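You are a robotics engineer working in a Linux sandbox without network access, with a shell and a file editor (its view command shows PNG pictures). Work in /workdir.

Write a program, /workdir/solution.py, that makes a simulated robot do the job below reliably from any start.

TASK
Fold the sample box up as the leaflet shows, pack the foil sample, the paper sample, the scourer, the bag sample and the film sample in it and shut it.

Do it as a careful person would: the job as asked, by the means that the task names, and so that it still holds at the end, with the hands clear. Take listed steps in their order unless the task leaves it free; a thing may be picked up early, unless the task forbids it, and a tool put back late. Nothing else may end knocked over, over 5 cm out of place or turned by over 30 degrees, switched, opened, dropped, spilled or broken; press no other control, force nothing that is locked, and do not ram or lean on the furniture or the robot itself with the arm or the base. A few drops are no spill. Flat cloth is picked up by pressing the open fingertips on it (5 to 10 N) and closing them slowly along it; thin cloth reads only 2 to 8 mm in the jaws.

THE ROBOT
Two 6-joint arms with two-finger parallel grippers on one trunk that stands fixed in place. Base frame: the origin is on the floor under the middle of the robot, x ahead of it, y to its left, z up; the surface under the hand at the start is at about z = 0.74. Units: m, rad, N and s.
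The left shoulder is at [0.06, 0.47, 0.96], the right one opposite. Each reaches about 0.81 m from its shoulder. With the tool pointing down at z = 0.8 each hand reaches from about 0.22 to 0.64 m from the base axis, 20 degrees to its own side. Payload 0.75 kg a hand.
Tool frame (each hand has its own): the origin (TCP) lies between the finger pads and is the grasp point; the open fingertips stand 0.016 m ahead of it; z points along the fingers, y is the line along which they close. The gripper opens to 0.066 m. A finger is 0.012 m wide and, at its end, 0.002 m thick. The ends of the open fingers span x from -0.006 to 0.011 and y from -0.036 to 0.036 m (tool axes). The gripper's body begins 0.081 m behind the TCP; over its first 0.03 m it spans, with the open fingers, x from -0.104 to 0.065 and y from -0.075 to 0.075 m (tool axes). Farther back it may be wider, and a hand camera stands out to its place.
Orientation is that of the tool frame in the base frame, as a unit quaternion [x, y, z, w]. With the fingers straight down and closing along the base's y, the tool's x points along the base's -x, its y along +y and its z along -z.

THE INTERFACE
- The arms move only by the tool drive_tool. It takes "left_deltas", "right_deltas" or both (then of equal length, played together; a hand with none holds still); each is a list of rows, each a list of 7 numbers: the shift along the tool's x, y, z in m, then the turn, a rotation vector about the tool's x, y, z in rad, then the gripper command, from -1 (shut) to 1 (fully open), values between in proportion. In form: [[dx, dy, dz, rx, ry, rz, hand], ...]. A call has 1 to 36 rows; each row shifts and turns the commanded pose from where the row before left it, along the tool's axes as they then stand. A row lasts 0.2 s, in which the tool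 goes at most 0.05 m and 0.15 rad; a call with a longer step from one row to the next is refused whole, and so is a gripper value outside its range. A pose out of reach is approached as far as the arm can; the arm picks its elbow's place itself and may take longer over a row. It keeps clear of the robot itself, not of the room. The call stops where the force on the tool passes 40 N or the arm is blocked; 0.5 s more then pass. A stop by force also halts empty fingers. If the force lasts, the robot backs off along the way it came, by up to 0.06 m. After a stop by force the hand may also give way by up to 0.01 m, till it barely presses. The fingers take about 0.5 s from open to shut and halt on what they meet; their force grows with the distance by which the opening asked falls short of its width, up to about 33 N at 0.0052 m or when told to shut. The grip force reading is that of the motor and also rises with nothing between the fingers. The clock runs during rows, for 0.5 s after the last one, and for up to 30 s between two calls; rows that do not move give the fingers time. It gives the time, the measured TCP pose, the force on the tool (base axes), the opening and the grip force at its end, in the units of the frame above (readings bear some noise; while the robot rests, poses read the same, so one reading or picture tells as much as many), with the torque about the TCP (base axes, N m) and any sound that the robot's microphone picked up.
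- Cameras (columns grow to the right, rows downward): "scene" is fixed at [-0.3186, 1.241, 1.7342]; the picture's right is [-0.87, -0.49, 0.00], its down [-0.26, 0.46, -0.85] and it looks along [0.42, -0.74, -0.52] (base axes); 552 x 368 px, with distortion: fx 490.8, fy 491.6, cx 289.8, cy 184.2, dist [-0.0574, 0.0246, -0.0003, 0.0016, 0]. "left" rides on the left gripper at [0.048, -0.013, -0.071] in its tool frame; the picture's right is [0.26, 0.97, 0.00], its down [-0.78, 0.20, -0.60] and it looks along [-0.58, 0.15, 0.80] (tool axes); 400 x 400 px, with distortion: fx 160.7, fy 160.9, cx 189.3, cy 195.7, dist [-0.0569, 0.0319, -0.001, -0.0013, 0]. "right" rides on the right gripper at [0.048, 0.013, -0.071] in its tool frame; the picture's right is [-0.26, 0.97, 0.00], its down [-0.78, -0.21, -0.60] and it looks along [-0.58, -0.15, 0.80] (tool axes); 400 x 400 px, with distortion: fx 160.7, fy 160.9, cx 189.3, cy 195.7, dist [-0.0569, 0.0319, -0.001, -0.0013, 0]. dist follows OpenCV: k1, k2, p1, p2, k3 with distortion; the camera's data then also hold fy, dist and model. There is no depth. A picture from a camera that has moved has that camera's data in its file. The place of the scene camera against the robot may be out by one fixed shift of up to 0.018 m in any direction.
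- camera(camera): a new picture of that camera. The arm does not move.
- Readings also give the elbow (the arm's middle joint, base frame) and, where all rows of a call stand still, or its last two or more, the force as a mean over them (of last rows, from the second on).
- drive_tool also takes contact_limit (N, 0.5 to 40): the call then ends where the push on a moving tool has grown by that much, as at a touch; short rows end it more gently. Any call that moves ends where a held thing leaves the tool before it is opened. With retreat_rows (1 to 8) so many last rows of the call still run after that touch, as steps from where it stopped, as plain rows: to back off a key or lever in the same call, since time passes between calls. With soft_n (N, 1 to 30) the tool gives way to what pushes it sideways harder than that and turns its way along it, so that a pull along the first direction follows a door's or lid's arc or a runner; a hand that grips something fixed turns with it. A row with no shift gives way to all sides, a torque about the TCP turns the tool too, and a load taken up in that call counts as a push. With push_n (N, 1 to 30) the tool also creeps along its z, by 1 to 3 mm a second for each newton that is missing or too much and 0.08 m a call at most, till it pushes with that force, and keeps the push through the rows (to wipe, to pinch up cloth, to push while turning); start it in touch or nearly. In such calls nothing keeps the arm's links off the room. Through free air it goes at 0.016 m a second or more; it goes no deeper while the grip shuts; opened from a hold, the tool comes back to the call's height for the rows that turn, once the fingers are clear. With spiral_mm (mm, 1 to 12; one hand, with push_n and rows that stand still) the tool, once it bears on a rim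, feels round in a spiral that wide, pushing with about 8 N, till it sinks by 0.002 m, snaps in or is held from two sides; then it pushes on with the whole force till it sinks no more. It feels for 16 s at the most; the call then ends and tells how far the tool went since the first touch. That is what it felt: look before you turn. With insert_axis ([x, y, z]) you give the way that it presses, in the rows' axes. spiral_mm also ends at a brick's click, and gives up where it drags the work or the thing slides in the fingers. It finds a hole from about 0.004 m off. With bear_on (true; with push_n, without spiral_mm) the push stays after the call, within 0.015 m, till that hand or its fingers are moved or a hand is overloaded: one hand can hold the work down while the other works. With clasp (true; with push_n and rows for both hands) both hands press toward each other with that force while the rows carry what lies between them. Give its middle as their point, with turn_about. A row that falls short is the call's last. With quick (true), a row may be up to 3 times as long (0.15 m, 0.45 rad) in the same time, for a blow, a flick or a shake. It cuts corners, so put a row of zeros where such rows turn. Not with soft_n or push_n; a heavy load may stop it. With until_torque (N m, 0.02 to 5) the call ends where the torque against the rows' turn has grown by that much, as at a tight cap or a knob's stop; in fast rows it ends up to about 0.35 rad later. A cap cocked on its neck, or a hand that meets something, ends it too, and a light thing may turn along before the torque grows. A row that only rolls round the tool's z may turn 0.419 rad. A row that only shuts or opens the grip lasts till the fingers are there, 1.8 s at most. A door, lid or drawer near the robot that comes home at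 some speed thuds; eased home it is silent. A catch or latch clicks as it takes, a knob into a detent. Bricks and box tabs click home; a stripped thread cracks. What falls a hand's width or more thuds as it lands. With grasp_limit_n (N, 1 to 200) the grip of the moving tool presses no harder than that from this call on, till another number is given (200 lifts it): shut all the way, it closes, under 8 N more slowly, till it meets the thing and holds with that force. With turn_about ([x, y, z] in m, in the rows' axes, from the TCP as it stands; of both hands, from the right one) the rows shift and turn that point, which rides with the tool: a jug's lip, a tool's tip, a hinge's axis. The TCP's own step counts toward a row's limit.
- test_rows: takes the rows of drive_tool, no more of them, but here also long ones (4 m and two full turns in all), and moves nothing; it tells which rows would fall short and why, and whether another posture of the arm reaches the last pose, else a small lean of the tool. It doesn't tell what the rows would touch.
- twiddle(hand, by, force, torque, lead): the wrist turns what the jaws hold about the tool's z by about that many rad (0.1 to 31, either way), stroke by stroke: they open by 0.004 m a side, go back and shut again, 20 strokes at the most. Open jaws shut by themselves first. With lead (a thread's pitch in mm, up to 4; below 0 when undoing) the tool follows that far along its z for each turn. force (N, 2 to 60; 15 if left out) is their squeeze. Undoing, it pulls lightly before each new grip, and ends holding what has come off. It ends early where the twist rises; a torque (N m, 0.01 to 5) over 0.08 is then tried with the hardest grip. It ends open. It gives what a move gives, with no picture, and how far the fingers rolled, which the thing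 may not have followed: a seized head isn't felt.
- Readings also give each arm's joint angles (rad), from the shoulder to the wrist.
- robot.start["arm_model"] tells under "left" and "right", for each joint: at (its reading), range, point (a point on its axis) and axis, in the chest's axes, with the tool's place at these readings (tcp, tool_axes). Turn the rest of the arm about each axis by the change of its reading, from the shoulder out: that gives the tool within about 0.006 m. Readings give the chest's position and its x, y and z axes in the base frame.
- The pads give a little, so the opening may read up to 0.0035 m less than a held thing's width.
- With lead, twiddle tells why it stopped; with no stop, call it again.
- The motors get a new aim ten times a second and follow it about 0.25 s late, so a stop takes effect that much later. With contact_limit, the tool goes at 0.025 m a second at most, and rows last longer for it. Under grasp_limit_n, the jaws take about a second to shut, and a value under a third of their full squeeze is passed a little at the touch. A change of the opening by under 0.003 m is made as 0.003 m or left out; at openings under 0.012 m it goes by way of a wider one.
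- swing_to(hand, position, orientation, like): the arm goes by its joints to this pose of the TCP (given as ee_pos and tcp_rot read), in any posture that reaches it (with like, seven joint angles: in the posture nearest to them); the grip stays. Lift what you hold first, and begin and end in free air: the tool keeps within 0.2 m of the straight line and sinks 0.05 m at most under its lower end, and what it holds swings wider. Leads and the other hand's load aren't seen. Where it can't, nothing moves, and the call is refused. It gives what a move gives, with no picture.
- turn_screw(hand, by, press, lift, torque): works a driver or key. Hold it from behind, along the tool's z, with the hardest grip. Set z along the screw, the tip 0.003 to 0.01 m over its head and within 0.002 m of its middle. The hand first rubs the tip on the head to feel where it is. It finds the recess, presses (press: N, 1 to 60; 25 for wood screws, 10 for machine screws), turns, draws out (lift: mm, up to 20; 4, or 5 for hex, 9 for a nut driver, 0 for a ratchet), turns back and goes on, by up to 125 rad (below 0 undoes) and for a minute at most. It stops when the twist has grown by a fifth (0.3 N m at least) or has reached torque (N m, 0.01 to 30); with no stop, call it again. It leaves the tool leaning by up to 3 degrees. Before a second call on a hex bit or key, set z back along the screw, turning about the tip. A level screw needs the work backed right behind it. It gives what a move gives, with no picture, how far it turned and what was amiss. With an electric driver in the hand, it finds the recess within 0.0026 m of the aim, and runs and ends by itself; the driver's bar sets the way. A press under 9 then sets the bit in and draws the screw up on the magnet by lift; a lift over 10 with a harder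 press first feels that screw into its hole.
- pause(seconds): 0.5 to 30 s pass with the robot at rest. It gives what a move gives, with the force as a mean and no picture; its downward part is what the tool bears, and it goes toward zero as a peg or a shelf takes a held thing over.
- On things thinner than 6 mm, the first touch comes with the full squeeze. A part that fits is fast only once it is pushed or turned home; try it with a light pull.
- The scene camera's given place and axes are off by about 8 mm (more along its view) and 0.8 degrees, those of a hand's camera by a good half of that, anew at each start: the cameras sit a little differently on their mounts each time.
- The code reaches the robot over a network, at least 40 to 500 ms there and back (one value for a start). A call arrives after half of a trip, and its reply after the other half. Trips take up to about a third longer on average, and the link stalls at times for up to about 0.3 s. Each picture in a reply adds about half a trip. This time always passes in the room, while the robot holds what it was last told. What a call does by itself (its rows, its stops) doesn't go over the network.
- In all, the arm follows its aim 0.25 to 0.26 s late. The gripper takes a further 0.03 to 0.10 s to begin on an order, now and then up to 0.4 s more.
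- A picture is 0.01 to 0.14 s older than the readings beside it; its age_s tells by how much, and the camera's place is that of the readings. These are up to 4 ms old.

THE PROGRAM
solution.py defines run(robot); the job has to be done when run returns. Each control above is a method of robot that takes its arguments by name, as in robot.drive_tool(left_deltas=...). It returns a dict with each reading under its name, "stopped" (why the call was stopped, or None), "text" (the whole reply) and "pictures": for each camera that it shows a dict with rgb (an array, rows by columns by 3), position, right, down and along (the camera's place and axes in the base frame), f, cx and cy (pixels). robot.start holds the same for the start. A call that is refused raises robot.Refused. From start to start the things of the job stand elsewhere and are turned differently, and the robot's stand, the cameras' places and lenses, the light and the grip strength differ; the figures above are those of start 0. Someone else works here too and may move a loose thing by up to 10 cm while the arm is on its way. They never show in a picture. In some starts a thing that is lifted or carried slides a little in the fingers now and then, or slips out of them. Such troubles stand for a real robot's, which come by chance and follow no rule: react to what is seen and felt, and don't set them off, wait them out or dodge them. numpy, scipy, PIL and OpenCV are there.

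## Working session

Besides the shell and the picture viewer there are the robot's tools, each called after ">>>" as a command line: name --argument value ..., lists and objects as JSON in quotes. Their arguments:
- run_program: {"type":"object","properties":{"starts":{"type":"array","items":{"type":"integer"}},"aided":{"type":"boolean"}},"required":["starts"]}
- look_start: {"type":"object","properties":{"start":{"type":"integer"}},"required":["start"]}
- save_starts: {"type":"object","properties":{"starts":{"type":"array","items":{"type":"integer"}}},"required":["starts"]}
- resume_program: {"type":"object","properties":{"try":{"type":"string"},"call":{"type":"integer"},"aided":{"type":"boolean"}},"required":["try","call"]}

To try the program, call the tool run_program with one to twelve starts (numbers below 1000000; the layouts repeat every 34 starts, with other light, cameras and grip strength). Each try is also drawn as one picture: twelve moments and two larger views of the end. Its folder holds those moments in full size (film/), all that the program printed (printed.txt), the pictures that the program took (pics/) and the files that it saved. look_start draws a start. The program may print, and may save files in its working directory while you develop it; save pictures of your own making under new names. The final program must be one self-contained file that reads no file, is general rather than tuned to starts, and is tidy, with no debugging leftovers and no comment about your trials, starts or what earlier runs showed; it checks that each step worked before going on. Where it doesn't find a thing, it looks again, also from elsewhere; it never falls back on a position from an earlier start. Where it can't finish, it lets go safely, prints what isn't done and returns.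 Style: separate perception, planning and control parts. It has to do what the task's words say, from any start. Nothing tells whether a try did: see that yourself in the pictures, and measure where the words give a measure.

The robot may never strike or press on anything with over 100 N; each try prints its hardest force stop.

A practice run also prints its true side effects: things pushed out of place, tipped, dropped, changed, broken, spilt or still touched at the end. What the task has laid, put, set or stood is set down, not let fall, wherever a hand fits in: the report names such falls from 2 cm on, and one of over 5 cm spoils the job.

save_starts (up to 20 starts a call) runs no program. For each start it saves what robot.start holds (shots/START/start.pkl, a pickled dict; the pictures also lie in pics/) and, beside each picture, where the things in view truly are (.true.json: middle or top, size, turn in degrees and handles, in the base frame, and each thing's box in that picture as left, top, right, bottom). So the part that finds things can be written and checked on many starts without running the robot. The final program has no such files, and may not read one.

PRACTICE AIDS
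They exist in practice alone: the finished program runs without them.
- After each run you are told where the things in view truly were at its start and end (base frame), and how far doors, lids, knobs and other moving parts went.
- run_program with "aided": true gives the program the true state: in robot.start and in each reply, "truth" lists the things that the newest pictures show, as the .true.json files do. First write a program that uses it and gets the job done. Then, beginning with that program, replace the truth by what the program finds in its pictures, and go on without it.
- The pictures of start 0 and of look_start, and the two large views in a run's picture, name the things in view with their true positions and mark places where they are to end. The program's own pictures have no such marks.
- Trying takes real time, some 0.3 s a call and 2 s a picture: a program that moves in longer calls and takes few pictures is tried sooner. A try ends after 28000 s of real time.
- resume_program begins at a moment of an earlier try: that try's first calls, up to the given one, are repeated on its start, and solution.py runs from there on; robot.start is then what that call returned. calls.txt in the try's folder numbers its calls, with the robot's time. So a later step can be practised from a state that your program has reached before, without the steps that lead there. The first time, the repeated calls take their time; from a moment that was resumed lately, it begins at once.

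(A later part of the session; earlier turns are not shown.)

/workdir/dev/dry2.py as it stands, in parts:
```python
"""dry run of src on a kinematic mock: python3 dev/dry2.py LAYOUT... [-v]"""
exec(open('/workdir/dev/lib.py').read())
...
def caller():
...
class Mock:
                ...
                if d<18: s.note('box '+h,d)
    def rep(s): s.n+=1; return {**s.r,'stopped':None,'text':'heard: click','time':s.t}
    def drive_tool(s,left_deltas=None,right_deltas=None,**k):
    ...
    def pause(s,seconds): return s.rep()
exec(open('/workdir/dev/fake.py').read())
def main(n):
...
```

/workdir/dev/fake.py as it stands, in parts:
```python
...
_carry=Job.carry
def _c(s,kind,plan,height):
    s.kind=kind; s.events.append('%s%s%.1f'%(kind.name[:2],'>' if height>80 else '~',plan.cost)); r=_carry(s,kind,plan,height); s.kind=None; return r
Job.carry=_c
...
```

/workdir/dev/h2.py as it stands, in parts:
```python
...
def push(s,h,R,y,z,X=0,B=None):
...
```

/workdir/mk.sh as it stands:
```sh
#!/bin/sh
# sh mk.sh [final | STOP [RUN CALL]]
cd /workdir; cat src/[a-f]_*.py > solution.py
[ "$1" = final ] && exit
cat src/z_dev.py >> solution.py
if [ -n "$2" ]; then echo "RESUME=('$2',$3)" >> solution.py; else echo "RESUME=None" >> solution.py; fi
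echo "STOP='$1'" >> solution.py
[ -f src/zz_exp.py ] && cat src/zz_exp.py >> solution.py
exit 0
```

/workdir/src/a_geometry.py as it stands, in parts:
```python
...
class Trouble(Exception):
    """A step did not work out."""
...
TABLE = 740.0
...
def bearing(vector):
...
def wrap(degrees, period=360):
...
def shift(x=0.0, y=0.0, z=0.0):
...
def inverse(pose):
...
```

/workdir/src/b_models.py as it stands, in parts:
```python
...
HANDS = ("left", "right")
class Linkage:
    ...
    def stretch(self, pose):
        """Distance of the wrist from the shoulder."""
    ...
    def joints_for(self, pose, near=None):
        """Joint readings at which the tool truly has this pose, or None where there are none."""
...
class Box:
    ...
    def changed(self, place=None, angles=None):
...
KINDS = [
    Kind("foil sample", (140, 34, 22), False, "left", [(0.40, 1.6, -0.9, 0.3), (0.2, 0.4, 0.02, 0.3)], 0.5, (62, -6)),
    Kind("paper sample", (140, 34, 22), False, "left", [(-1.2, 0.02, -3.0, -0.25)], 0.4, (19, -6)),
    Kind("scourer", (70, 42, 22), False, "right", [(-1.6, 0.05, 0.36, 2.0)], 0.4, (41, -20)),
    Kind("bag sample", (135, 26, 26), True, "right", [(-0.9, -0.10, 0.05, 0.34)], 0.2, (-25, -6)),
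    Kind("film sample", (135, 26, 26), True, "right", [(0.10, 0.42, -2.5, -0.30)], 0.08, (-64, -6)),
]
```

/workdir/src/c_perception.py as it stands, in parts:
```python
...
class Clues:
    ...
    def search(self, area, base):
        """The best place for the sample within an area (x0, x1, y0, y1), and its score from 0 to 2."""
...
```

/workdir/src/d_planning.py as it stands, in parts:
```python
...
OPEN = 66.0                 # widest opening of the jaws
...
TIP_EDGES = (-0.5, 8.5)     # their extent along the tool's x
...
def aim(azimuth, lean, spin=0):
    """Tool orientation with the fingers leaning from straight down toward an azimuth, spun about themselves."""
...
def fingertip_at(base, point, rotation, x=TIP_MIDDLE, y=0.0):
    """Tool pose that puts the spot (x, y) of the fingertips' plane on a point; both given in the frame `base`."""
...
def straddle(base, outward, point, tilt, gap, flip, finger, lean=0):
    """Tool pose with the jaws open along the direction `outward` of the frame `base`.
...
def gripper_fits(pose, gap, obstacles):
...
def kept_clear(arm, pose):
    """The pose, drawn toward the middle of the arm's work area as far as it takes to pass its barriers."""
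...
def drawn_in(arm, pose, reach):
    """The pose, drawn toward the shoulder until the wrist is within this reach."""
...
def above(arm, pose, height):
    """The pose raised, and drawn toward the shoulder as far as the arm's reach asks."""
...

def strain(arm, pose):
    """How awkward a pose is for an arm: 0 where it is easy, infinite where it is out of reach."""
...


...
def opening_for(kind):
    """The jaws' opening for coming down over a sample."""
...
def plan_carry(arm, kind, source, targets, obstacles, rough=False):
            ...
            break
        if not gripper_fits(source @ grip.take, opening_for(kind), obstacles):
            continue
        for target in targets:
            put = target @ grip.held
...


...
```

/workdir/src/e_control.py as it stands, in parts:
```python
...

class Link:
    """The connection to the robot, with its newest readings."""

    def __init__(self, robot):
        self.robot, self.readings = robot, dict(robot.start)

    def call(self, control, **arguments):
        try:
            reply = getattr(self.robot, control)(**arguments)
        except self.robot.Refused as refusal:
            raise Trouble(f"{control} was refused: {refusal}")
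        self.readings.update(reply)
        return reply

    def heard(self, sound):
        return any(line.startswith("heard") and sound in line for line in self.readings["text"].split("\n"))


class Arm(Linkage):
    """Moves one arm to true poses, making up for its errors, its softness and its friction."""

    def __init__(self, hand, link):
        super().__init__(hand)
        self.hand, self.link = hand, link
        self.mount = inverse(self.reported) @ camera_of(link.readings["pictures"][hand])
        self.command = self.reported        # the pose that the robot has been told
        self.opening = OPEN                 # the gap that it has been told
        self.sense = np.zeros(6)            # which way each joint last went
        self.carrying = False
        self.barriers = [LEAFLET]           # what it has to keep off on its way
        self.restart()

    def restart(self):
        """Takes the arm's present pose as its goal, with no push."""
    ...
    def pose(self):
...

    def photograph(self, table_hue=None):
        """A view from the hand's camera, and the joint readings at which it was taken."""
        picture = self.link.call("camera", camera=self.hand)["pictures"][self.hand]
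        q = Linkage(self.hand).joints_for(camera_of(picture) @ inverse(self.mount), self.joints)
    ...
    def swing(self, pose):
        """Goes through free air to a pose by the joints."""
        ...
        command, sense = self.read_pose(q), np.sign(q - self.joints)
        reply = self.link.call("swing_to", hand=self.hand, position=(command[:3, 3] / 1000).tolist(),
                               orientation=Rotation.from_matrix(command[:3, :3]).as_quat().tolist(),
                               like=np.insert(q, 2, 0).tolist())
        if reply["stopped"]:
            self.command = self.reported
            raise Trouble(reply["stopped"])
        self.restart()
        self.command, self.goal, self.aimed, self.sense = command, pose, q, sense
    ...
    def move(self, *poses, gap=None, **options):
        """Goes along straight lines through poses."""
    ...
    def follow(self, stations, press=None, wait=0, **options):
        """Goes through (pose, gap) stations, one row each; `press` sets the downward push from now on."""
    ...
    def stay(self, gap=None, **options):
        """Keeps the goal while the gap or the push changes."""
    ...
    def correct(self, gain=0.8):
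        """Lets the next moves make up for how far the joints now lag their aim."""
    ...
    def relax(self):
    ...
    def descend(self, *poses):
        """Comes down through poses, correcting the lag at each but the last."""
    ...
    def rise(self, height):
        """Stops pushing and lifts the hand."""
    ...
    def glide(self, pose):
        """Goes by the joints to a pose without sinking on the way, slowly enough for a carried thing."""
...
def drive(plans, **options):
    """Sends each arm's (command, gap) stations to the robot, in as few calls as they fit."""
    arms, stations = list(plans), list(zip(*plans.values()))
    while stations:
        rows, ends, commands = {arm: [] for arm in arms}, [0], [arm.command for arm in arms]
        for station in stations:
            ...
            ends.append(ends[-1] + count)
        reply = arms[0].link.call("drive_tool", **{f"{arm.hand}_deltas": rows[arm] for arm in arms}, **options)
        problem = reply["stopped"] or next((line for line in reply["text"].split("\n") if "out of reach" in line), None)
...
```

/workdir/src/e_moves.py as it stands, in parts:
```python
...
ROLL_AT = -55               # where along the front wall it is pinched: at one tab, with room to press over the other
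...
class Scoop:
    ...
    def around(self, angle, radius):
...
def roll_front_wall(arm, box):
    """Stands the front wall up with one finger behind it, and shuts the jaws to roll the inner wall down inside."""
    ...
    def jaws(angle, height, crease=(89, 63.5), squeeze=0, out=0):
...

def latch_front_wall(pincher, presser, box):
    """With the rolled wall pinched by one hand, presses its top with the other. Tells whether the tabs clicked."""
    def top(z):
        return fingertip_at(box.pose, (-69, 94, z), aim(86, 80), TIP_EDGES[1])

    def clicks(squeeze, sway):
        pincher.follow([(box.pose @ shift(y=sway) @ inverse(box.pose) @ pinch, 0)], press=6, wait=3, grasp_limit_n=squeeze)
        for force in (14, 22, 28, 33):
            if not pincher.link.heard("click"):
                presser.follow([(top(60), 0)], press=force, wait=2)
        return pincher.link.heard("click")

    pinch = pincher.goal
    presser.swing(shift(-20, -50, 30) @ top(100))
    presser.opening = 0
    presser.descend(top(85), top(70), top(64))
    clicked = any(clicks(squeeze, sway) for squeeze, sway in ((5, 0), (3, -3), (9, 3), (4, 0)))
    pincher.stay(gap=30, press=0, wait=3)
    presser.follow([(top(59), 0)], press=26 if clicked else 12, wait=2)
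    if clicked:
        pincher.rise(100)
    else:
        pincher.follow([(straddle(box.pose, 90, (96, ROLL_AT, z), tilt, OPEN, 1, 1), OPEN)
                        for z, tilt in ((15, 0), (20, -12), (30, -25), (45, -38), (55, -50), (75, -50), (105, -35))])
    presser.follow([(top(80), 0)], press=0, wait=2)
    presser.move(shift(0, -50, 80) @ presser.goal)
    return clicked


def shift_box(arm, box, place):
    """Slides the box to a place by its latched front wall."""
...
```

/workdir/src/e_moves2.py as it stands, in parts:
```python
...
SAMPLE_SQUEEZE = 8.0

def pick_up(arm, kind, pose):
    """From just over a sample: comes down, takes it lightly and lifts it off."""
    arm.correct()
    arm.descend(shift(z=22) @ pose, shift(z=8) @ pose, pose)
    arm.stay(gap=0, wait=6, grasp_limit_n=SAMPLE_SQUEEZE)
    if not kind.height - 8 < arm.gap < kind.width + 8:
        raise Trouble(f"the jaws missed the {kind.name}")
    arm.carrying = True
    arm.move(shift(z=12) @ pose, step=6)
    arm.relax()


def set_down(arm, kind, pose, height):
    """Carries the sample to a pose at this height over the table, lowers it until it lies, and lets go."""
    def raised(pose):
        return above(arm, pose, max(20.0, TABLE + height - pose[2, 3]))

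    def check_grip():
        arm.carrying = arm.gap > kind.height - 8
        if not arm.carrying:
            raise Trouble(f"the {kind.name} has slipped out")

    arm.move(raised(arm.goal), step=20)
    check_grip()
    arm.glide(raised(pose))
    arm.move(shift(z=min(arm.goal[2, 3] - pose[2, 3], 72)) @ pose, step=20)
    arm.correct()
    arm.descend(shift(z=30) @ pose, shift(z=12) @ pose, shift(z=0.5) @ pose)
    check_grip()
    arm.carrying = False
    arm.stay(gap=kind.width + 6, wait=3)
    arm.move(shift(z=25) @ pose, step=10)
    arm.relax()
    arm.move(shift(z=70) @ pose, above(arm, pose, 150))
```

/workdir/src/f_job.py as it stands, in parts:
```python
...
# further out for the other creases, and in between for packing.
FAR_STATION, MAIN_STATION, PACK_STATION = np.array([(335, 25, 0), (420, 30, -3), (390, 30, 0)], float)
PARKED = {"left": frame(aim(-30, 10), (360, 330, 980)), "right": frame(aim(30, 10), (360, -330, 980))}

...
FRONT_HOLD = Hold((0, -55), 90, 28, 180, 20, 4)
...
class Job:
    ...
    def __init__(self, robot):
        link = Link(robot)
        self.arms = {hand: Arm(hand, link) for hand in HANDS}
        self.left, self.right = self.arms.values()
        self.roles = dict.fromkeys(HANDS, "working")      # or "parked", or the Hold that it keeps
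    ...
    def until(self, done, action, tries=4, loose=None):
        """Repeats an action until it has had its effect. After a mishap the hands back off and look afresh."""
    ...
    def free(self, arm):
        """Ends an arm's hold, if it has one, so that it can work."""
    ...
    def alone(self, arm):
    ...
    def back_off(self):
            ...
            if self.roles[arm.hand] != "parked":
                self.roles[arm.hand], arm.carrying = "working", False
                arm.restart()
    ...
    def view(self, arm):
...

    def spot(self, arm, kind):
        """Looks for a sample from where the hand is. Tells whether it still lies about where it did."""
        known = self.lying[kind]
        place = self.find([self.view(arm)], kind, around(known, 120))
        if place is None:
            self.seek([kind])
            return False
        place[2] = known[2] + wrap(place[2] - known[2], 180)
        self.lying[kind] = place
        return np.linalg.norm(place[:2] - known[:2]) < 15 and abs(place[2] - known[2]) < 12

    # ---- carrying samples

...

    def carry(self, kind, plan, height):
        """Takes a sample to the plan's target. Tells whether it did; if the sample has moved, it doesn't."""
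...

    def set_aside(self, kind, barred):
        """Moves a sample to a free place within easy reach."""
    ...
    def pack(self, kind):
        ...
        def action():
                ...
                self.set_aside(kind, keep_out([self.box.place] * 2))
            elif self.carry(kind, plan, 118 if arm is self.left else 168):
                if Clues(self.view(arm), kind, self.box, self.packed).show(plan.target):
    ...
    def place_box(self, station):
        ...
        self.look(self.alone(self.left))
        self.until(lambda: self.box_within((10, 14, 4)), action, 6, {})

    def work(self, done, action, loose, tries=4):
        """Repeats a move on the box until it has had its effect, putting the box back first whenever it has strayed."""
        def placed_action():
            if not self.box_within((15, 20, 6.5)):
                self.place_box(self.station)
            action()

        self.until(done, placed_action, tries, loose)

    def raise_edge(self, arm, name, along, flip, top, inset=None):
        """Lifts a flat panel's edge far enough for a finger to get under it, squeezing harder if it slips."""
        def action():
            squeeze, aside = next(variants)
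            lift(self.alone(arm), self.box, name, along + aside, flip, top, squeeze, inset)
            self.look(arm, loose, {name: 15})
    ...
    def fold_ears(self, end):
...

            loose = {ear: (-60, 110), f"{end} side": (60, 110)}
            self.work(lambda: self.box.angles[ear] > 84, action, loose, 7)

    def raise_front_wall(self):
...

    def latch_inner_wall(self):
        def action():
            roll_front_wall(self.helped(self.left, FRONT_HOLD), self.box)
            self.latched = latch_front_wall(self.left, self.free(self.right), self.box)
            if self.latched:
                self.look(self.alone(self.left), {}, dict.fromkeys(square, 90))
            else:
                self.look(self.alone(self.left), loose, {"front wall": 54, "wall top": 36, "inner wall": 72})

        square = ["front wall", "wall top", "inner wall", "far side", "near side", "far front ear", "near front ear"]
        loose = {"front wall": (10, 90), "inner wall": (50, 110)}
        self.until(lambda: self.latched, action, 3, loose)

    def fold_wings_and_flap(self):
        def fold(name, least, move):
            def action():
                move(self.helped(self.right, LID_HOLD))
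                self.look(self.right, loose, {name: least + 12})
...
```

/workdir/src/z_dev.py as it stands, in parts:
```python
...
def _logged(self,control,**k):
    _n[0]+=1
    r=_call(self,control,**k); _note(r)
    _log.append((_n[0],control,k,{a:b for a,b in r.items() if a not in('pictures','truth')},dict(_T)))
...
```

View /workdir/tmp/a.png

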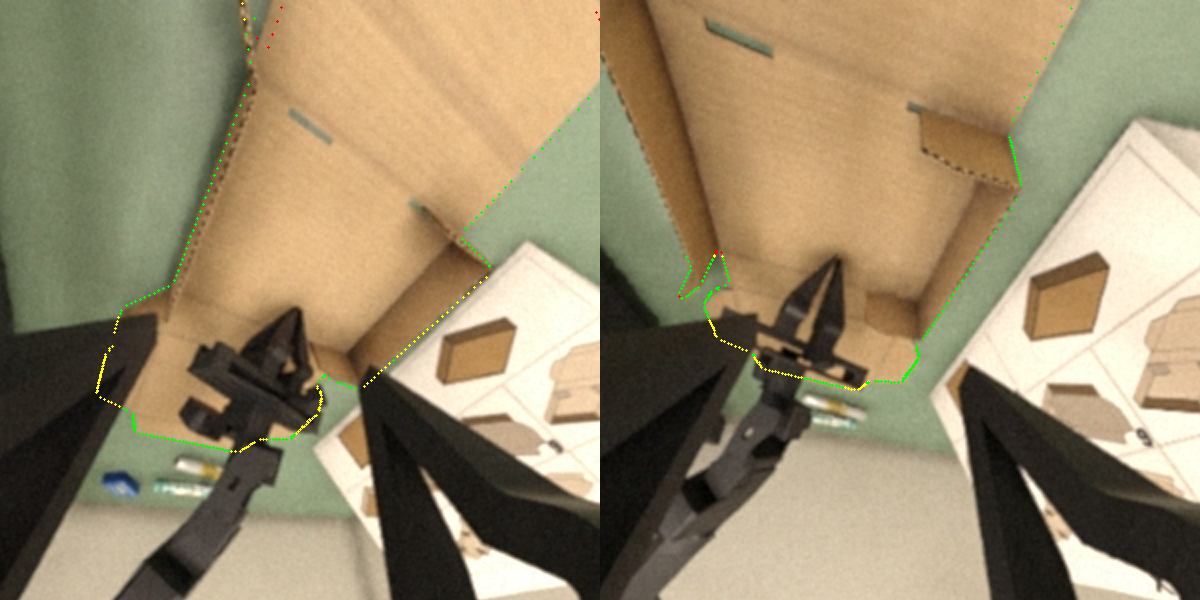

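```bash
cd /workdir; cp -r src tmp/src_095; python3 - <<'E'
def sub(f,a,b):
    s=open(f).read(); assert s.count(a)==1,(f,a,s.count(a)); open(f,'w').write(s.replace(a,b))
def cut(f,a,b,new):
    s=open(f).read(); i=s.index(a); j=s.index(b,i) if b else len(s); open(f,'w').write(s[:i]+new+s[j:])
f='src/e_control.py'
cut(f,'class Link:','class Arm(','''class Link:
    """The connection to the robot, with its newest readings."""

    def __init__(self, robot):
        self.robot, self.readings = robot, dict(robot.start)
        self.arms = {hand: Arm(hand, self) for hand in HANDS}
        self.clicked = False                # whether a click has been heard

    def call(self, control, **arguments):
        """Runs one of the robot's controls; gives its reply, and what cut it short, if anything."""
        try:
            reply = getattr(self.robot, control)(**arguments)
        except self.robot.Refused as refusal:
            raise Trouble(f"{control} was refused: {refusal}")
        self.readings.update(reply)
        lines = reply["text"].split("\\n")
        self.clicked |= any(line.startswith("heard") and "click" in line for line in lines)
        return reply, reply["stopped"] or next((line for line in lines if "out of reach" in line), None)

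    def forget_commands(self):
        """After a stop, the robot takes the poses that it measures as the commanded ones."""
        for arm in self.arms.values():
            arm.command = arm.reported


''')
sub(f,'''picture = self.link.call("camera", camera=self.hand)["pictures"][self.hand]''','''reply, _ = self.link.call("camera", camera=self.hand)
        picture = reply["pictures"][self.hand]''')
sub(f,'''        reply = self.link.call("swing_to", hand=self.hand, position=(command[:3, 3] / 1000).tolist(),
                               orientation=Rotation.from_matrix(command[:3, :3]).as_quat().tolist(),
                               like=np.insert(q, 2, 0).tolist())
        if reply["stopped"]:
            self.command = self.reported
            raise Trouble(reply["stopped"])
''','''        _, problem = self.link.call("swing_to", hand=self.hand, position=(command[:3, 3] / 1000).tolist(),
                                    orientation=Rotation.from_matrix(command[:3, :3]).as_quat().tolist(),
                                    like=np.insert(q, 2, 0).tolist())
        if problem:
            self.link.forget_commands()
            raise Trouble(problem)
''')
cut(f,'        reply = arms[0].link.call("drive_tool"',None,'''        _, problem = link.call("drive_tool", **{f"{arm.hand}_deltas": rows[arm] for arm in arms}, **options)
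        for arm, (command, gap) in zip(arms, sent):
            arm.command, arm.opening = command, gap
        stations = stations[stations_passed(link, arms, problem, ends) if problem else len(ends) - 1:]


def stations_passed(link, arms, problem, ends):
    """Deals with a call that was cut short. Only if mere card has left the jaws does the move go on."""
    link.forget_commands()
    if "held thing" not in problem:
        raise Trouble(problem)
    if arms[0].carrying and arms[0].gap > THINNEST:
        print("The sample has shifted in the jaws.")
    elif arms[0].carrying:
        arms[0].carrying = False
        raise Trouble(problem)
    for helper in link.arms.values():
        if helper not in arms and helper.push.any():
            helper.stay()
    row = re.search(r"row (\\d+)", problem)
    return int(np.searchsorted(ends, int(row.group(1)))) - 1 if row else len(ends) - 1


''')
sub(f,'''    arms, stations = list(plans), list(zip(*plans.values()))
''','''    arms, stations = list(plans), list(zip(*plans.values()))
    link = arms[0].link
''')
sub(f,'''    """Deals with a call that was cut short. Only if mere card has left the jaws does the move go on."""
    link.forget_commands()
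    if "held thing" not in problem:
        raise Trouble(problem)
    if arms[0].carrying and arms[0].gap > THINNEST:
        print("The sample has shifted in the jaws.")
    elif arms[0].carrying:
        arms[0].carrying = False
        raise Trouble(problem)
''','''    """How far a call got that was cut short. The move goes on only if card left the jaws or a sample settled in them."""
    link.forget_commands()
    if "held thing" not in problem:
        raise Trouble(problem)
    for arm in arms:
        arm.check_grip()
''')
sub(f,'''    def photograph(self''','''    def check_grip(self):
        if self.carrying and self.gap < self.carrying.height - 5:
            lost, self.carrying = self.carrying, None
            raise Trouble(f"the {lost.name} has slipped out")

    def photograph(self''')
sub(f,'''        self.carrying = False
''','''        self.carrying = None                # the kind of sample that it holds
''')
f='src/e_moves2.py'
cut(f,'def pick_up(',None,'''def pick_up(arm, kind, pose):
    """From just over a sample: comes down, takes it lightly and lifts it off."""
    arm.correct()
    arm.descend(shift(z=22) @ pose, shift(z=8) @ pose, pose)
    arm.stay(gap=0, wait=6, grasp_limit_n=SAMPLE_SQUEEZE)
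    if not kind.height - 5 < arm.gap < kind.width + 8:
        raise Trouble(f"the jaws missed the {kind.name}")
    arm.carrying = kind
    arm.move(shift(z=12) @ pose, step=6)
    arm.relax()


def set_down(arm, pose, height, aside=(0, 0)):
    """Carries the sample at a height over the table, comes down `aside` of a pose, eases it there and lets go."""
    def raised(pose):
        return above(arm, pose, max(20.0, TABLE + height - pose[2, 3]))

    entry, width = shift(*aside) @ pose, arm.carrying.width
    arm.move(raised(arm.goal), step=20)
    arm.check_grip()
    arm.glide(raised(entry))
    arm.move(shift(z=min(arm.goal[2, 3] - pose[2, 3], 72)) @ entry, step=20)
    arm.correct()
    arm.descend(shift(z=30) @ entry, shift(z=12) @ entry)
    arm.correct()
    arm.move(shift(z=7) @ pose, shift(z=0.5) @ pose, step=6)
    arm.check_grip()
    arm.carrying = None
    arm.stay(gap=width + 6, wait=3)
    arm.move(shift(z=25) @ pose, step=10)
    arm.relax()
    arm.move(shift(z=70) @ pose, above(arm, pose, 150))


''')
f='src/e_moves.py'
cut(f,'def latch_front_wall(','def shift_box(','''def latch_front_wall(pincher, presser, box):
    """With the rolled wall pinched by one hand, presses its top with the other until the tabs click home."""
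    def top(z):
        return fingertip_at(box.pose, (-69, 94, z), aim(86, 80), TIP_EDGES[1])

    link, pinch = pincher.link, pincher.goal
    presser.swing(shift(-20, -50, 30) @ top(100))
    presser.opening = 0
    presser.descend(top(85), top(70), top(64))
    for (squeeze, sway), force in itertools.product(((5, 0), (3, -3), (9, 3), (4, 0)), (14, 22, 28, 32)):
        if force == 14:
            pincher.follow([(box.pose @ shift(y=sway) @ inverse(box.pose) @ pinch, 0)], press=6, wait=3, grasp_limit_n=squeeze)
        presser.follow([(top(60), 0)], press=force, wait=2)
        if link.clicked:
            break
    presser.stay(press=14)
    pincher.stay(gap=30, press=0, wait=3)
    if link.clicked:
        presser.follow([(top(59), 0)], press=26, wait=2)
        pincher.rise(100)
    else:
        pincher.follow([(straddle(box.pose, 90, (96, ROLL_AT, z), tilt, OPEN, 1, 1), OPEN)
                        for z, tilt in ((15, 0), (20, -12), (30, -25), (45, -38), (55, -50), (75, -50), (105, -35))])
    presser.follow([(top(80), 0)], press=0, wait=2)
    presser.move(shift(0, -50, 80) @ presser.goal)


''')
f='src/d_planning.py'
sub(f,'''def strain(arm, pose):''','''def lookout(arm, pose):
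    """A pose over a grip from which the hand's camera has the sample in view."""
    return kept_clear(arm, drawn_in(arm, shift(z=70) @ pose @ shift(z=-85), max(arm.stretch(pose), 560)))


def strain(arm, pose):''')
sub(f,'''        if not gripper_fits(source @ grip.take, opening_for(kind), obstacles):
            continue
''','''        take = source @ grip.take
        if not gripper_fits(take, opening_for(kind), obstacles) or arm.joints_for(lookout(arm, take)) is None:
            continue
''')
f='src/b_models.py'
for a,b in (('(62, -6)','(62, -10)'),('(19, -6)','(19, -14)'),('(-25, -6)','(-25, -14)'),('(-64, -6)','(-64, -10)')): sub(f,a,b)
f='src/f_job.py'
sub(f,'''        link = Link(robot)
        self.arms = {hand: Arm(hand, link) for hand in HANDS}
''','''        self.link = Link(robot)
        self.arms = self.link.arms
''')
sub(f,'arm.carrying = "working", False','arm.carrying = "working", None')
cut(f,'    def spot(self, arm, kind):','    # ---- carrying','''    def spot(self, arm, kind):
        """Looks for a sample from where the hand is. Tells how far it lies from where it was thought to."""
        known = self.lying[kind]
        place = self.find([self.view(arm)], kind, around(known, 120))
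        if place is None:
            self.seek([kind])
            return np.inf
        place[2] = known[2] + wrap(place[2] - known[2], 180)
        self.lying[kind] = place
        return np.linalg.norm(place - known)

''')
cut(f,'    def carry(self, kind, plan, height):','    def set_aside(','''    def carry(self, kind, plan, height, aside=(0, 0)):
        """Takes a sample to the plan's target. Tells whether it did; if the sample has moved, it doesn't."""
        arm = self.alone(self.arms[kind.hand])

        def take():
            return self.resting(kind, self.lying[kind]) @ plan.grip.take

        arm.opening = opening_for(kind)
        arm.glide(lookout(arm, take()))
        if self.spot(arm, kind) > 18:
            return False
        for _ in range(3):
            arm.move(above(arm, take(), 42))
            off = self.spot(arm, kind)
            if off > 18:
                return False
            if off < 4:
                break
        try:
            pick_up(arm, kind, take())
            set_down(arm, plan.target @ plan.grip.held, height, aside)
        finally:
            if arm.carrying:        # the way was barred: it goes back to where it lay
                arm.restart()
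                set_down(arm, take(), height)
        self.lying[kind] = np.r_[plan.target[:2, 3], bearing(plan.target[:2, 0])]
        return True

''')
sub(f,'118 if arm is self.left else 168):','118 if arm is self.left else 168, 10 * self.box.pose[:2, 1]):')
sub(f,'[(335, 25, 0), (420','[(335, 25, -1), (420')
cut(f,'    def work(self','    def raise_edge(','''    def work(self, done, action, loose, tries=4):
        """Repeats a move on the box until it has had its effect, putting the box back first whenever it has strayed."""
        def placed_action():
            nonlocal tolerance
            if not self.box_within(tolerance):
                self.place_box(self.station)
            tolerance = PLACED      # after a mishap, the next try starts from the exact place
            action()
            tolerance = STRAYED

        tolerance = STRAYED
        self.until(done, placed_action, tries, loose)

''')
sub(f,'self.box_within((10, 14, 4))','self.box_within(PLACED)')
sub(f,'PARKED = {','PLACED, STRAYED = (10, 14, 4), (15, 20, 6.5)      # how near to its station it is put, and how far it may stray\nPARKED = {')
sub(f,'''            loose = {ear: (-60, 110), f"{end} side": (60, 110)}
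''','''            loose = {ear: (-60, 110), f"{end} side": (60, 110)}
            self.look(self.helped(arm, hold), {ear: (-60, 20)})
''')
cut(f,'    def latch_inner_wall(self):','    def fold_wings_and_flap','''    def latch_inner_wall(self):
        def action():
            if not self.link.clicked:
                roll_front_wall(self.helped(self.left, FRONT_HOLD), self.box)
                latch_front_wall(self.left, self.free(self.right), self.box)
            if self.link.clicked:
                self.look(self.alone(self.left), {"front wall": (40, 94)}, square)
                self.latched = self.link.clicked = self.box.angles["front wall"] > 78
            if not self.latched:
                self.look(self.alone(self.left), loose, {"front wall": 54, "wall top": 36, "inner wall": 72})

        square = dict.fromkeys(["front wall", "wall top", "inner wall", "far side", "near side", "far front ear", "near front ear"], 90)
        loose, self.link.clicked = {"front wall": (10, 90), "inner wall": (50, 110)}, False
        self.until(lambda: self.latched, action, 4, loose)
        self.box = self.box.changed(angles=square)

''')
f='src/z_dev.py'
sub(f,'r=_call(self,control,**k); _note(r)','r,problem=_call(self,control,**k); _note(r)')
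sub(f,'''    return r
Link.call''','''    return r,problem
Link.call''')
sub('dev/fake.py','def _c(s,kind,plan,height):','def _c(s,kind,plan,height,*a):')
sub('dev/fake.py','_carry(s,kind,plan,height)','_carry(s,kind,plan,height,*a)')
sub('dev/dry2.py',"'text':'heard: click'","'text':'heard: click' if 'latch_front' in caller() else ''")
E
(timeout 575 python3 dev/dry2.py | cut -c1-170 | sed -E 's/ t[0-9]+ calls [0-9]+ cpu [0-9]+//; s/ fo>2.2| pa>0.8| sc>2.0| ba>1.2| fi>0.8//g' | tr '\n' ';')
```

```text
0 fi~0.0 fo~0.0 fo>2.4 pa>1.1 ba>1.0 fi>0.7;1 fi~0.0 ba~0.8 fo~0.4 fo>2.4 pa>1.2 sc>2.3 ba>1.0 fi>0.7;2 fi~0.3 ba~0.3 fo>2.4 pa~7.9 pa>1.1 ba>1.0 fi>0.7;3 pa~3.4 fo~0.2 fo>2.4 pa>1.1 ba>1.0 fi>0.7;4 fi~0.0 ba~0.6 fo>2.4 pa>4.1 ba>1.0 fi>0.7;5 fi~0.0 ba~0.8 fo>2.4 pa>1.1 ba>1.0 fi>0.7;6 ba~0.1 fo~0.0 fo>2.4 pa>1.1 sc>2.5 ba>1.0 fi>0.7;7 ba~0.0 pa~0.0 fo>2.4 pa>1.1 sc>3.4 ba>1.0 fi>0.7;8 fo>2.4 pa>1.1 sc>2.4 ba>1.0 fi>0.7;9 fi~0.0 ba~0.8 fo~0.0 fo>2.4 pa~13.1 pa>1.1 ba>1.0 fi>0.7;10 ba~0.8 pa~0.0 fo>2.4 pa>1.1 ba>1.0 fi>0.7;11 fi~0.0 ba~0.1 fo>2.4 pa>1.2 ba>1.0 fi>0.7;12 fi~0.0 fo>2.4 pa>1.1 sc>2.6 ba>1.0 fi>0.7;13 fi~0.0 ba~0.0 pa~0.0 fo>2.4 pa>1.1 ba>1.0 fi>0.7;14 fo~8.2 fo>2.4 pa>1.1 ba>1.0;15 pa~0.0 fo~0.0 fo>2.4 pa>1.1 ba>1.0;16 fi~0.0 fo>2.4 pa~5.3 pa>1.1 ba>1.0 fi>0.7;17 fi~0.0 ba~0.8 fo>2.4 pa>1.1 ba>1.0 fi>0.7;18 fi~0.3 ba~0.8 pa~0.0 fo>2.4 pa>1.1 ba>1.0 fi>0.7;19 fi~0.0 ba~0.8 fo>2.4 pa>1.1 ba>1.0 fi>0.7;20 ba~0.8 pa~0.0 fo>2.4 pa>1.1 ba>1.0 fi>0.7;21 fi~0.0 ba~0.0 fo>2.7 pa>1.1 ba>1.0 fi>0.7;22 fo~0.0 fo>2.4 pa>4.0 ba>1.0 fi>0.7;23 fo>2.4 pa>2.5 sc>3.3 ba>1.0 fi>0.7;24 fi~0.0 ba~0.3 pa~0.0 fo>2.4 pa>1.1 sc>3.0 ba>1.0 fi>0.7;25 pa~2.0 fo~0.0 fo>2.4 pa>1.1 ba>1.0 fi>0.7;26 ba~0.0 fo~0.0 fo>2.4 pa~7.1 pa>1.1 sc>2.2 ba>1.0 fi>0.7;27 fo~0.0 fo>2.4 pa~3.1 pa>1.1 ba>1.0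 fi>0.7;28 ba~0.7 pa~6.3 fo>2.4 pa>1.1 ba>1.0 fi>0.7;29 ba~0.0 fo>2.4 pa>1.1 ba>1.0 fi>0.7;30 fi~0.0 ba~0.8 fo>2.4 pa>1.1 ba>1.0 fi>0.7;31 fo>2.4 pa>1.1 sc>3.7 ba>1.0 fi>2.9;32 fi~0.0 ba~0.8 fo~0.8 fo>2.4 pa>1.1 ba>1.0 fi>0.7;33 ba~0.8 pa~0.0 fo>2.4 pa>1.1 ba>1.0 fi>0.7;fold up the far side | lift<placed_action<_until<work | stretch left -584 [0, 1, 2, 3] 34;fold up the far side | swing<box_views<look<placed_action | apart left 27 [0, 1, 2, 3] 34;crease the lid's wings and | swing<box_views<look<placed_action | apart right 38 [0, 1, 2, 3] 34;pack the scourer | glide<set_down<carry<_c | furn right 1.13 [20] 1;
```

```bash
cd /workdir && sh mk.sh '' && wc -l solution.py src/*.py && ls runs | tail -20
```

```text
  2075 solution.py
   118 src/a_geometry.py
   214 src/b_models.py
   298 src/c_perception.py
   218 src/d_planning.py
   219 src/e_control.py
   398 src/e_moves.py
    41 src/e_moves2.py
   485 src/f_job.py
    82 src/z_dev.py
  4148 total
093_start37
093_start40
093_start44
093_start47
094_start34
094_start37
094_start40
094_start44
094_start47
094_start55
095_start69
095_start72
095_start75
095_start77
095_start79
095_start80
095_start84
095_start90
095_start94
095_start96
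```

```bash
cd /workdir && cat src/a_geometry.py src/b_models.py
```

```text
"""Folds the sample box, packs the five samples into it and shuts it.

Lengths are in millimetres, forces in newtons and angles in degrees, except joint angles (radians).
Poses are 4 x 4 matrices in the base frame. The box frame stands on the table under the middle of the
box's floor, with y toward the front wall, x away from the robot and z up.

Parts: geometry, models (arm, box, samples), perception, planning, control, and the job itself.
"""
import contextlib
import itertools
import re
from collections import namedtuple
from functools import lru_cache

import cv2
import numpy as np
from scipy.ndimage import map_coordinates
from scipy.spatial.transform import Rotation


class Trouble(Exception):
    """A step did not work out."""


# ======================================================================================================
# Geometry
# ======================================================================================================

TABLE = 740.0
UP = np.array([0.0, 0.0, 1.0])
DOWN = np.diag([-1.0, 1.0, -1.0])


def sin(degrees):
    return np.sin(np.radians(degrees))


def cos(degrees):
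    return np.cos(np.radians(degrees))


def polar(degrees):
    return np.array([cos(degrees), sin(degrees)])


def bearing(vector):
    return np.degrees(np.arctan2(vector[1], vector[0]))


def wrap(degrees, period=360):
    return (degrees + period / 2) % period - period / 2


def turned(vector):
    """Rotation matrix of a rotation vector (radians)."""
    return cv2.Rodrigues(np.asarray(vector, float))[0]


def turn_of(rotation):
    """Rotation vector (radians) of a rotation matrix."""
    return Rotation.from_matrix(rotation).as_rotvec()


def rot(axis, degrees):
    return turned(np.radians(degrees) * np.eye(3)["xyz".index(axis)])


def frame(rotation=None, origin=(0, 0, 0)):
    pose = np.eye(4)
    pose[:3, 3] = origin
    if rotation is not None:
        pose[:3, :3] = rotation
    return pose


def shift(x=0.0, y=0.0, z=0.0):
    return frame(None, (x, y, z))


def on_table(x, y, yaw, height=0.0):
    return frame(rot("z", yaw), (x, y, TABLE + height))


def inverse(pose):
    return frame(pose[:3, :3].T, -pose[:3, :3].T @ pose[:3, 3])


def apply(pose, points):
    return np.asarray(points) @ pose[:3, :3].T + pose[:3, 3]


def between(first, last, part):
    turn = turn_of(first[:3, :3].T @ last[:3, :3])
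    return frame(first[:3, :3] @ turned(part * turn), (1 - part) * first[:3, 3] + part * last[:3, 3])


def distance(first, last):
    return np.linalg.norm((last - first)[:3, 3])


def step_count(first, last, step, turn):
    """Steps of at most `step` mm and `turn` radians that lead from one pose to another."""
    angle = np.linalg.norm(turn_of(first[:3, :3].T @ last[:3, :3]))
    return int(max(1, np.ceil(distance(first, last) / step), np.ceil(angle / turn)))


def robust_fit(residuals, guess, prior, spread, scale, rounds=2):
    """Gauss-Newton fit with outliers damped beyond `scale` and a normal prior on the values."""
    values, spread = np.array(guess, float), np.asarray(spread, float)
    for _ in range(rounds):
        errors = residuals(values)
        slopes = np.stack([(residuals(values + nudge) - errors) * 1e3 for nudge in np.diag(spread) * 1e-3], 1)
        weights = 1 / (scale ** 2 + errors ** 2) / 4
        normal = slopes.T @ (slopes * weights[:, None]) + np.eye(len(values))
        values -= spread * np.linalg.solve(normal, slopes.T @ (weights * errors) + (values - prior) / spread)
    return values


# ======================================================================================================
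# Models
# ======================================================================================================

HANDS = ("left", "right")


class Linkage:
    """Kinematics of one arm, with the errors by which the true arm differs from its readings.

    `errors` holds six joint offsets, the turn and shift of the camera on its mount, and the turn and
    shift of the shoulder.
    """
    UPPER, FORE, HAND = np.array([59.55, 0.0, 300.0]), 300.0, 199.8
    LIMITS = np.array([[-3.054, -1.815, 0.035, -3.054, -1.833, -3.054], [3.054, 1.222, 3.106, 3.054, 2.199, 3.054]])
    ERROR_SPREAD = np.repeat([0.07, 0.01, 5.0, 0.02, 8.0], [6, 3, 3, 3, 3])
    STIFFNESS = np.array([200, 245, 245, 60, 85, 15.0])

    def __init__(self, hand):
        self.sign = -1 if hand == "left" else 1
        self.shoulder = np.array([60.0, -470.0 * self.sign, 960.0])
        self.errors = np.zeros(18)
        self.mount = np.eye(4)

    def chain(self, q):
        """Tool pose as read at these joint angles, and a point on and the direction of each joint's axis."""
        s = self.sign
        swivel = turned([0, 0, s * q[0]])
        elbow = self.shoulder + swivel @ turned([0, q[1], 0]) @ self.UPPER
        forearm = swivel @ turned([0, q[1] + q[2], 0])
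        wrist = elbow + self.FORE * forearm[:, 2]
        rolled = forearm @ turned([0, 0, s * q[3]])
        tool = rolled @ turned([0, q[4], 0]) @ turned([0, 0, s * q[5]])
        points = np.array([self.shoulder, self.shoulder, elbow, wrist, wrist, wrist])
        axes = np.array([s * UP, swivel[:, 1], swivel[:, 1], s * forearm[:, 2], rolled[:, 1], s * tool[:, 2]])
        return frame(tool, wrist + self.HAND * tool[:, 2]), points, axes

    def read_pose(self, q):
        return self.chain(q)[0]

    def jacobian(self, q):
        tool, points, axes = self.chain(q)
        return np.cross(axes, tool[:3, 3] - points).T

    def stand(self, errors):
        return frame(turned(errors[12:15]), self.shoulder + errors[15:]) @ shift(*-self.shoulder)

    def true_pose(self, q, errors=None):
        errors = self.errors if errors is None else errors
        return self.stand(errors) @ self.read_pose(q + errors[:6])

    def camera_pose(self, q, errors=None):
        errors = self.errors if errors is None else errors
        return self.true_pose(q, errors) @ self.mount @ frame(turned(errors[6:9]), errors[9:12])

    def stretch(self, pose):
        """Distance of the wrist from the shoulder."""
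        return np.linalg.norm(pose[:3, 3] - self.HAND * pose[:3, 2] - self.shoulder - self.errors[15:])

    def joints_for(self, pose, near=None):
        """Joint readings at which the tool truly has this pose, or None where there are none."""
        s, pose = self.sign, inverse(self.stand(self.errors)) @ pose
        wrist = pose[:3, 3] - self.HAND * pose[:3, 2] - self.shoulder
        upper, kink = np.linalg.norm(self.UPPER), np.arctan2(self.UPPER[0], self.UPPER[2])
        cosine = (wrist @ wrist - upper ** 2 - self.FORE ** 2) / (2 * upper * self.FORE)
        if abs(cosine) > 0.99:
            return None
        bend, swivel = np.arccos(cosine), np.arctan2(wrist[1], wrist[0])
        pitch = np.arctan2(np.hypot(*wrist[:2]), wrist[2]) - np.arctan2(self.FORE * np.sin(bend), upper + self.FORE * cosine)
        m = (turned([0, 0, swivel]) @ turned([0, pitch + bend, 0])).T @ pose[:3, :3]
        postures = [np.array([s * swivel, pitch - kink, bend + kink, s * np.arctan2(k * m[1, 2], k * m[0, 2]),
                              k * np.arccos(np.clip(m[2, 2], -1, 1)), s * np.arctan2(k * m[2, 1], -k * m[2, 0])])
                    - self.errors[:6] for k in (1, -1)]
        q = postures[0] if near is None else min(postures, key=lambda q: np.abs(q - near).max())
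        return q if self.room(q) > 0.01 else None

    def room(self, q):
        """Least distance of a joint from its limit."""
        return min((q - self.LIMITS[0]).min(), (self.LIMITS[1] - q).min())

    def lead(self, q, sense, force):
        """Angles by which the aim has to lead the soft joints to overcome weight and friction and to push."""
        tool, points, axes = self.chain(q)
        masses = [((points[1] + points[2]) / 2, 0.8, 2), ((points[2] + points[3]) / 2, 0.9, 3),
                  (points[3] + 70 * tool[:3, 2], 0.8, 6)]
        weight = np.zeros(6)
        for centre, mass, carriers in masses:
            weight[:carriers] += (np.cross(centre - points, -9.8e-3 * mass * UP) * axes).sum(1)[:carriers]
        push = self.jacobian(q).T @ force / 1000
        sag = np.array([0, -5.5 - 2.4 * weight[1], -4.7, -20 * weight[3], -1.2 - 12 * weight[4], 0])
        friction = np.array([2.8, 7.5 + 1.6 * abs(weight[1] - push[1]), 7.5, 2.8, 4.4, 2.8])
        return (sag + sense * friction * (0.6 if force.any() else 1)) / 1000 + push / self.STIFFNESS


class Shape:
    """A solid made of convex pieces, given by points along their edges and the edges' directions."""

    def __init__(self, pieces, spacing):
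        rows = []
        for number, (part, outline, low, high) in enumerate(pieces):
            rims = [np.c_[outline, np.full(len(outline), z)] for z in (low, high)]
            edges = [*zip(*rims)] + [edge for rim in rims for edge in zip(rim, np.roll(rim, -1, 0))]
            for first, last in edges:
                length = np.linalg.norm(last - first)
                count = int(np.ceil(length / spacing))
                rows += [np.r_[first + (last - first) * k / count, (last - first) / length, number, part, k > 0]
                         for k in range(count)]
        rows = np.array(rows)
        self.points, self.directions = rows[:, :3], rows[:, 3:6]
        self.pieces = [np.flatnonzero(rows[:, 6] == number) for number in range(len(pieces))]
        self.parts, self.plain = rows[:, 7].astype(int), rows[:, 8] > 0

    def placed(self, frames, chosen=slice(None), along=0.0):
        """The edge points, moved `along` their edges, with each part in its frame."""
        frames = frames[self.parts[chosen]]
        points = self.points[chosen] + along * self.directions[chosen]
        return np.einsum("nij,nj->ni", frames[:, :3, :3], points) + frames[:, :3, 3]


def rectangle(x0, x1, y0, y1):
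    return np.array([(x0, y0), (x1, y0), (x1, y1), (x0, y1)], float)


Panel = namedtuple("Panel", "parent outward hinge outline")
CARD = 3.0
ENDS = {"far": 1, "near": -1}


def blank_panels():
    """The flat blank: each panel's parent, the direction it points in, its hinge's distance and its outline."""
    panels = {
        "floor": Panel(None, 0, 0, rectangle(-109, 109, -89, 89)),
        "front wall": Panel("floor", 90, 89, rectangle(-107, 107, 89, 144.3)),
        "wall top": Panel("front wall", 90, 144.3, rectangle(-106.8, 106.8, 144.3, 151)),
        "inner wall": Panel("wall top", 90, 151, np.array([(-106.5, 151), (106.5, 151), (104, 203.8), (-104, 203.8)])),
        "back wall": Panel("floor", -90, 89, rectangle(-107, 107, -144, -89)),
        "lid": Panel("back wall", -90, 144, rectangle(-104.4, 104.4, -312, -144)),
        "flap": Panel("lid", -90, 312, np.array([(-101, -312), (101, -312), (88, -361), (-88, -361)])),
    }
    ear = np.array([(109, 85.6), (164.4, 85.6), (162, 127), (152.7, 146.3), (109, 146)])
    wing = np.array([(104.4, -149.7), (120.2, -156), (132.7, -168.6), (144.5, -187.1), (152, -203.1),
                     (152, -288.4), (104.4, -308)])
    for end, sign in ENDS.items():
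        panels[f"{end} side"] = Panel("floor", 90 - 90 * sign, 109, rectangle(109 * sign, 164.4 * sign, -85.6, 85.6))
        panels[f"{end} front ear"] = Panel(f"{end} side", 90, 85.6, ear * [sign, 1])
        panels[f"{end} back ear"] = Panel(f"{end} side", -90, 85.6, ear * [sign, -1])
        panels[f"{end} wing"] = Panel("lid", 90 - 90 * sign, 104.4, wing * [sign, 1])
    return panels


PANELS = blank_panels()
TABS = [np.array([(43, 203.8), (75, 203.8), (72, 206.9), (46, 206.9)]) * [sign, 1] for sign in (1, -1)]


def panel_width(name):
    """How far a panel extends from its hinge."""
    panel = PANELS[name]
    return (panel.outline @ polar(panel.outward)).max() - panel.hinge


class Box:
    """The box's place on the table and the angle of each of its creases."""
    shape = Shape([(k, panel.outline, 0, CARD) for k, panel in enumerate(PANELS.values())]
                  + [(list(PANELS).index("inner wall"), tab, 0, CARD) for tab in TABS], 6)

    def __init__(self, place, angles=None):
        self.place = np.array(place, float)
        self.angles = {**dict.fromkeys(PANELS, 0.0), **(angles or {})}

    @property
    def pose(self):
        return on_table(*self.place)

    def changed(self, place=None, angles=None):
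        return Box(self.place if place is None else place, {**self.angles, **(angles or {})})

    def frames(self):
        """For each panel, the transform from the flat blank to the base frame."""
        frames = {None: self.pose}
        for name, panel in PANELS.items():
            out = np.r_[polar(panel.outward), 0]
            pivot = panel.hinge * out + CARD / 2 * UP
            fold = turned(np.radians(self.angles[name]) * np.array([out[1], -out[0], 0]))
            frames[name] = frames[panel.parent] @ frame(fold, pivot - fold @ pivot)
        return np.array([frames[name] for name in PANELS])


class Kind:
    """One of the things to pack: its size, its hand, its telling colour and its place in the box."""

    def __init__(self, name, size, rolled, hand, hues, share, slot):
        self.name, self.hand, self.hues, self.share, self.slot = name, hand, hues, share, slot
        self.length, self.width, self.height = self.size = np.array(size, float)
        section = rectangle(-0.5, 0.5, -0.5, 0.5) if not rolled else polar(np.arange(0, 360, 30)).T / 2
        cuts = np.linspace(-0.5, 0.5, 5) * self.length
        self.shape = Shape([(0, section * self.size[1:], low, high) for low, high in zip(cuts, cuts[1:])], 4)
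        self.shape.points, self.shape.directions = np.roll(self.shape.points, 1, 1), np.roll(self.shape.directions, 1, 1)

    def pose(self, place, base=0.0):
        """Pose of its middle, x along its length, when it lies at a place `base` above the table."""
        return on_table(*place, base + self.height / 2)


# hues: bounds (low, high, low, high) of log(R/G) and log(B/G) against the table's; share: how much of the
# thing has that colour; slot: its x and y in the box frame (the scourer's is on top of the two cartons).
KINDS = [
    Kind("foil sample", (140, 34, 22), False, "left", [(0.40, 1.6, -0.9, 0.3), (0.2, 0.4, 0.02, 0.3)], 0.5, (62, -10)),
    Kind("paper sample", (140, 34, 22), False, "left", [(-1.2, 0.02, -3.0, -0.25)], 0.4, (19, -14)),
    Kind("scourer", (70, 42, 22), False, "right", [(-1.6, 0.05, 0.36, 2.0)], 0.4, (41, -20)),
    Kind("bag sample", (135, 26, 26), True, "right", [(-0.9, -0.10, 0.05, 0.34)], 0.2, (-25, -14)),
    Kind("film sample", (135, 26, 26), True, "right", [(0.10, 0.42, -2.5, -0.30)], 0.08, (-64, -10)),
]
```

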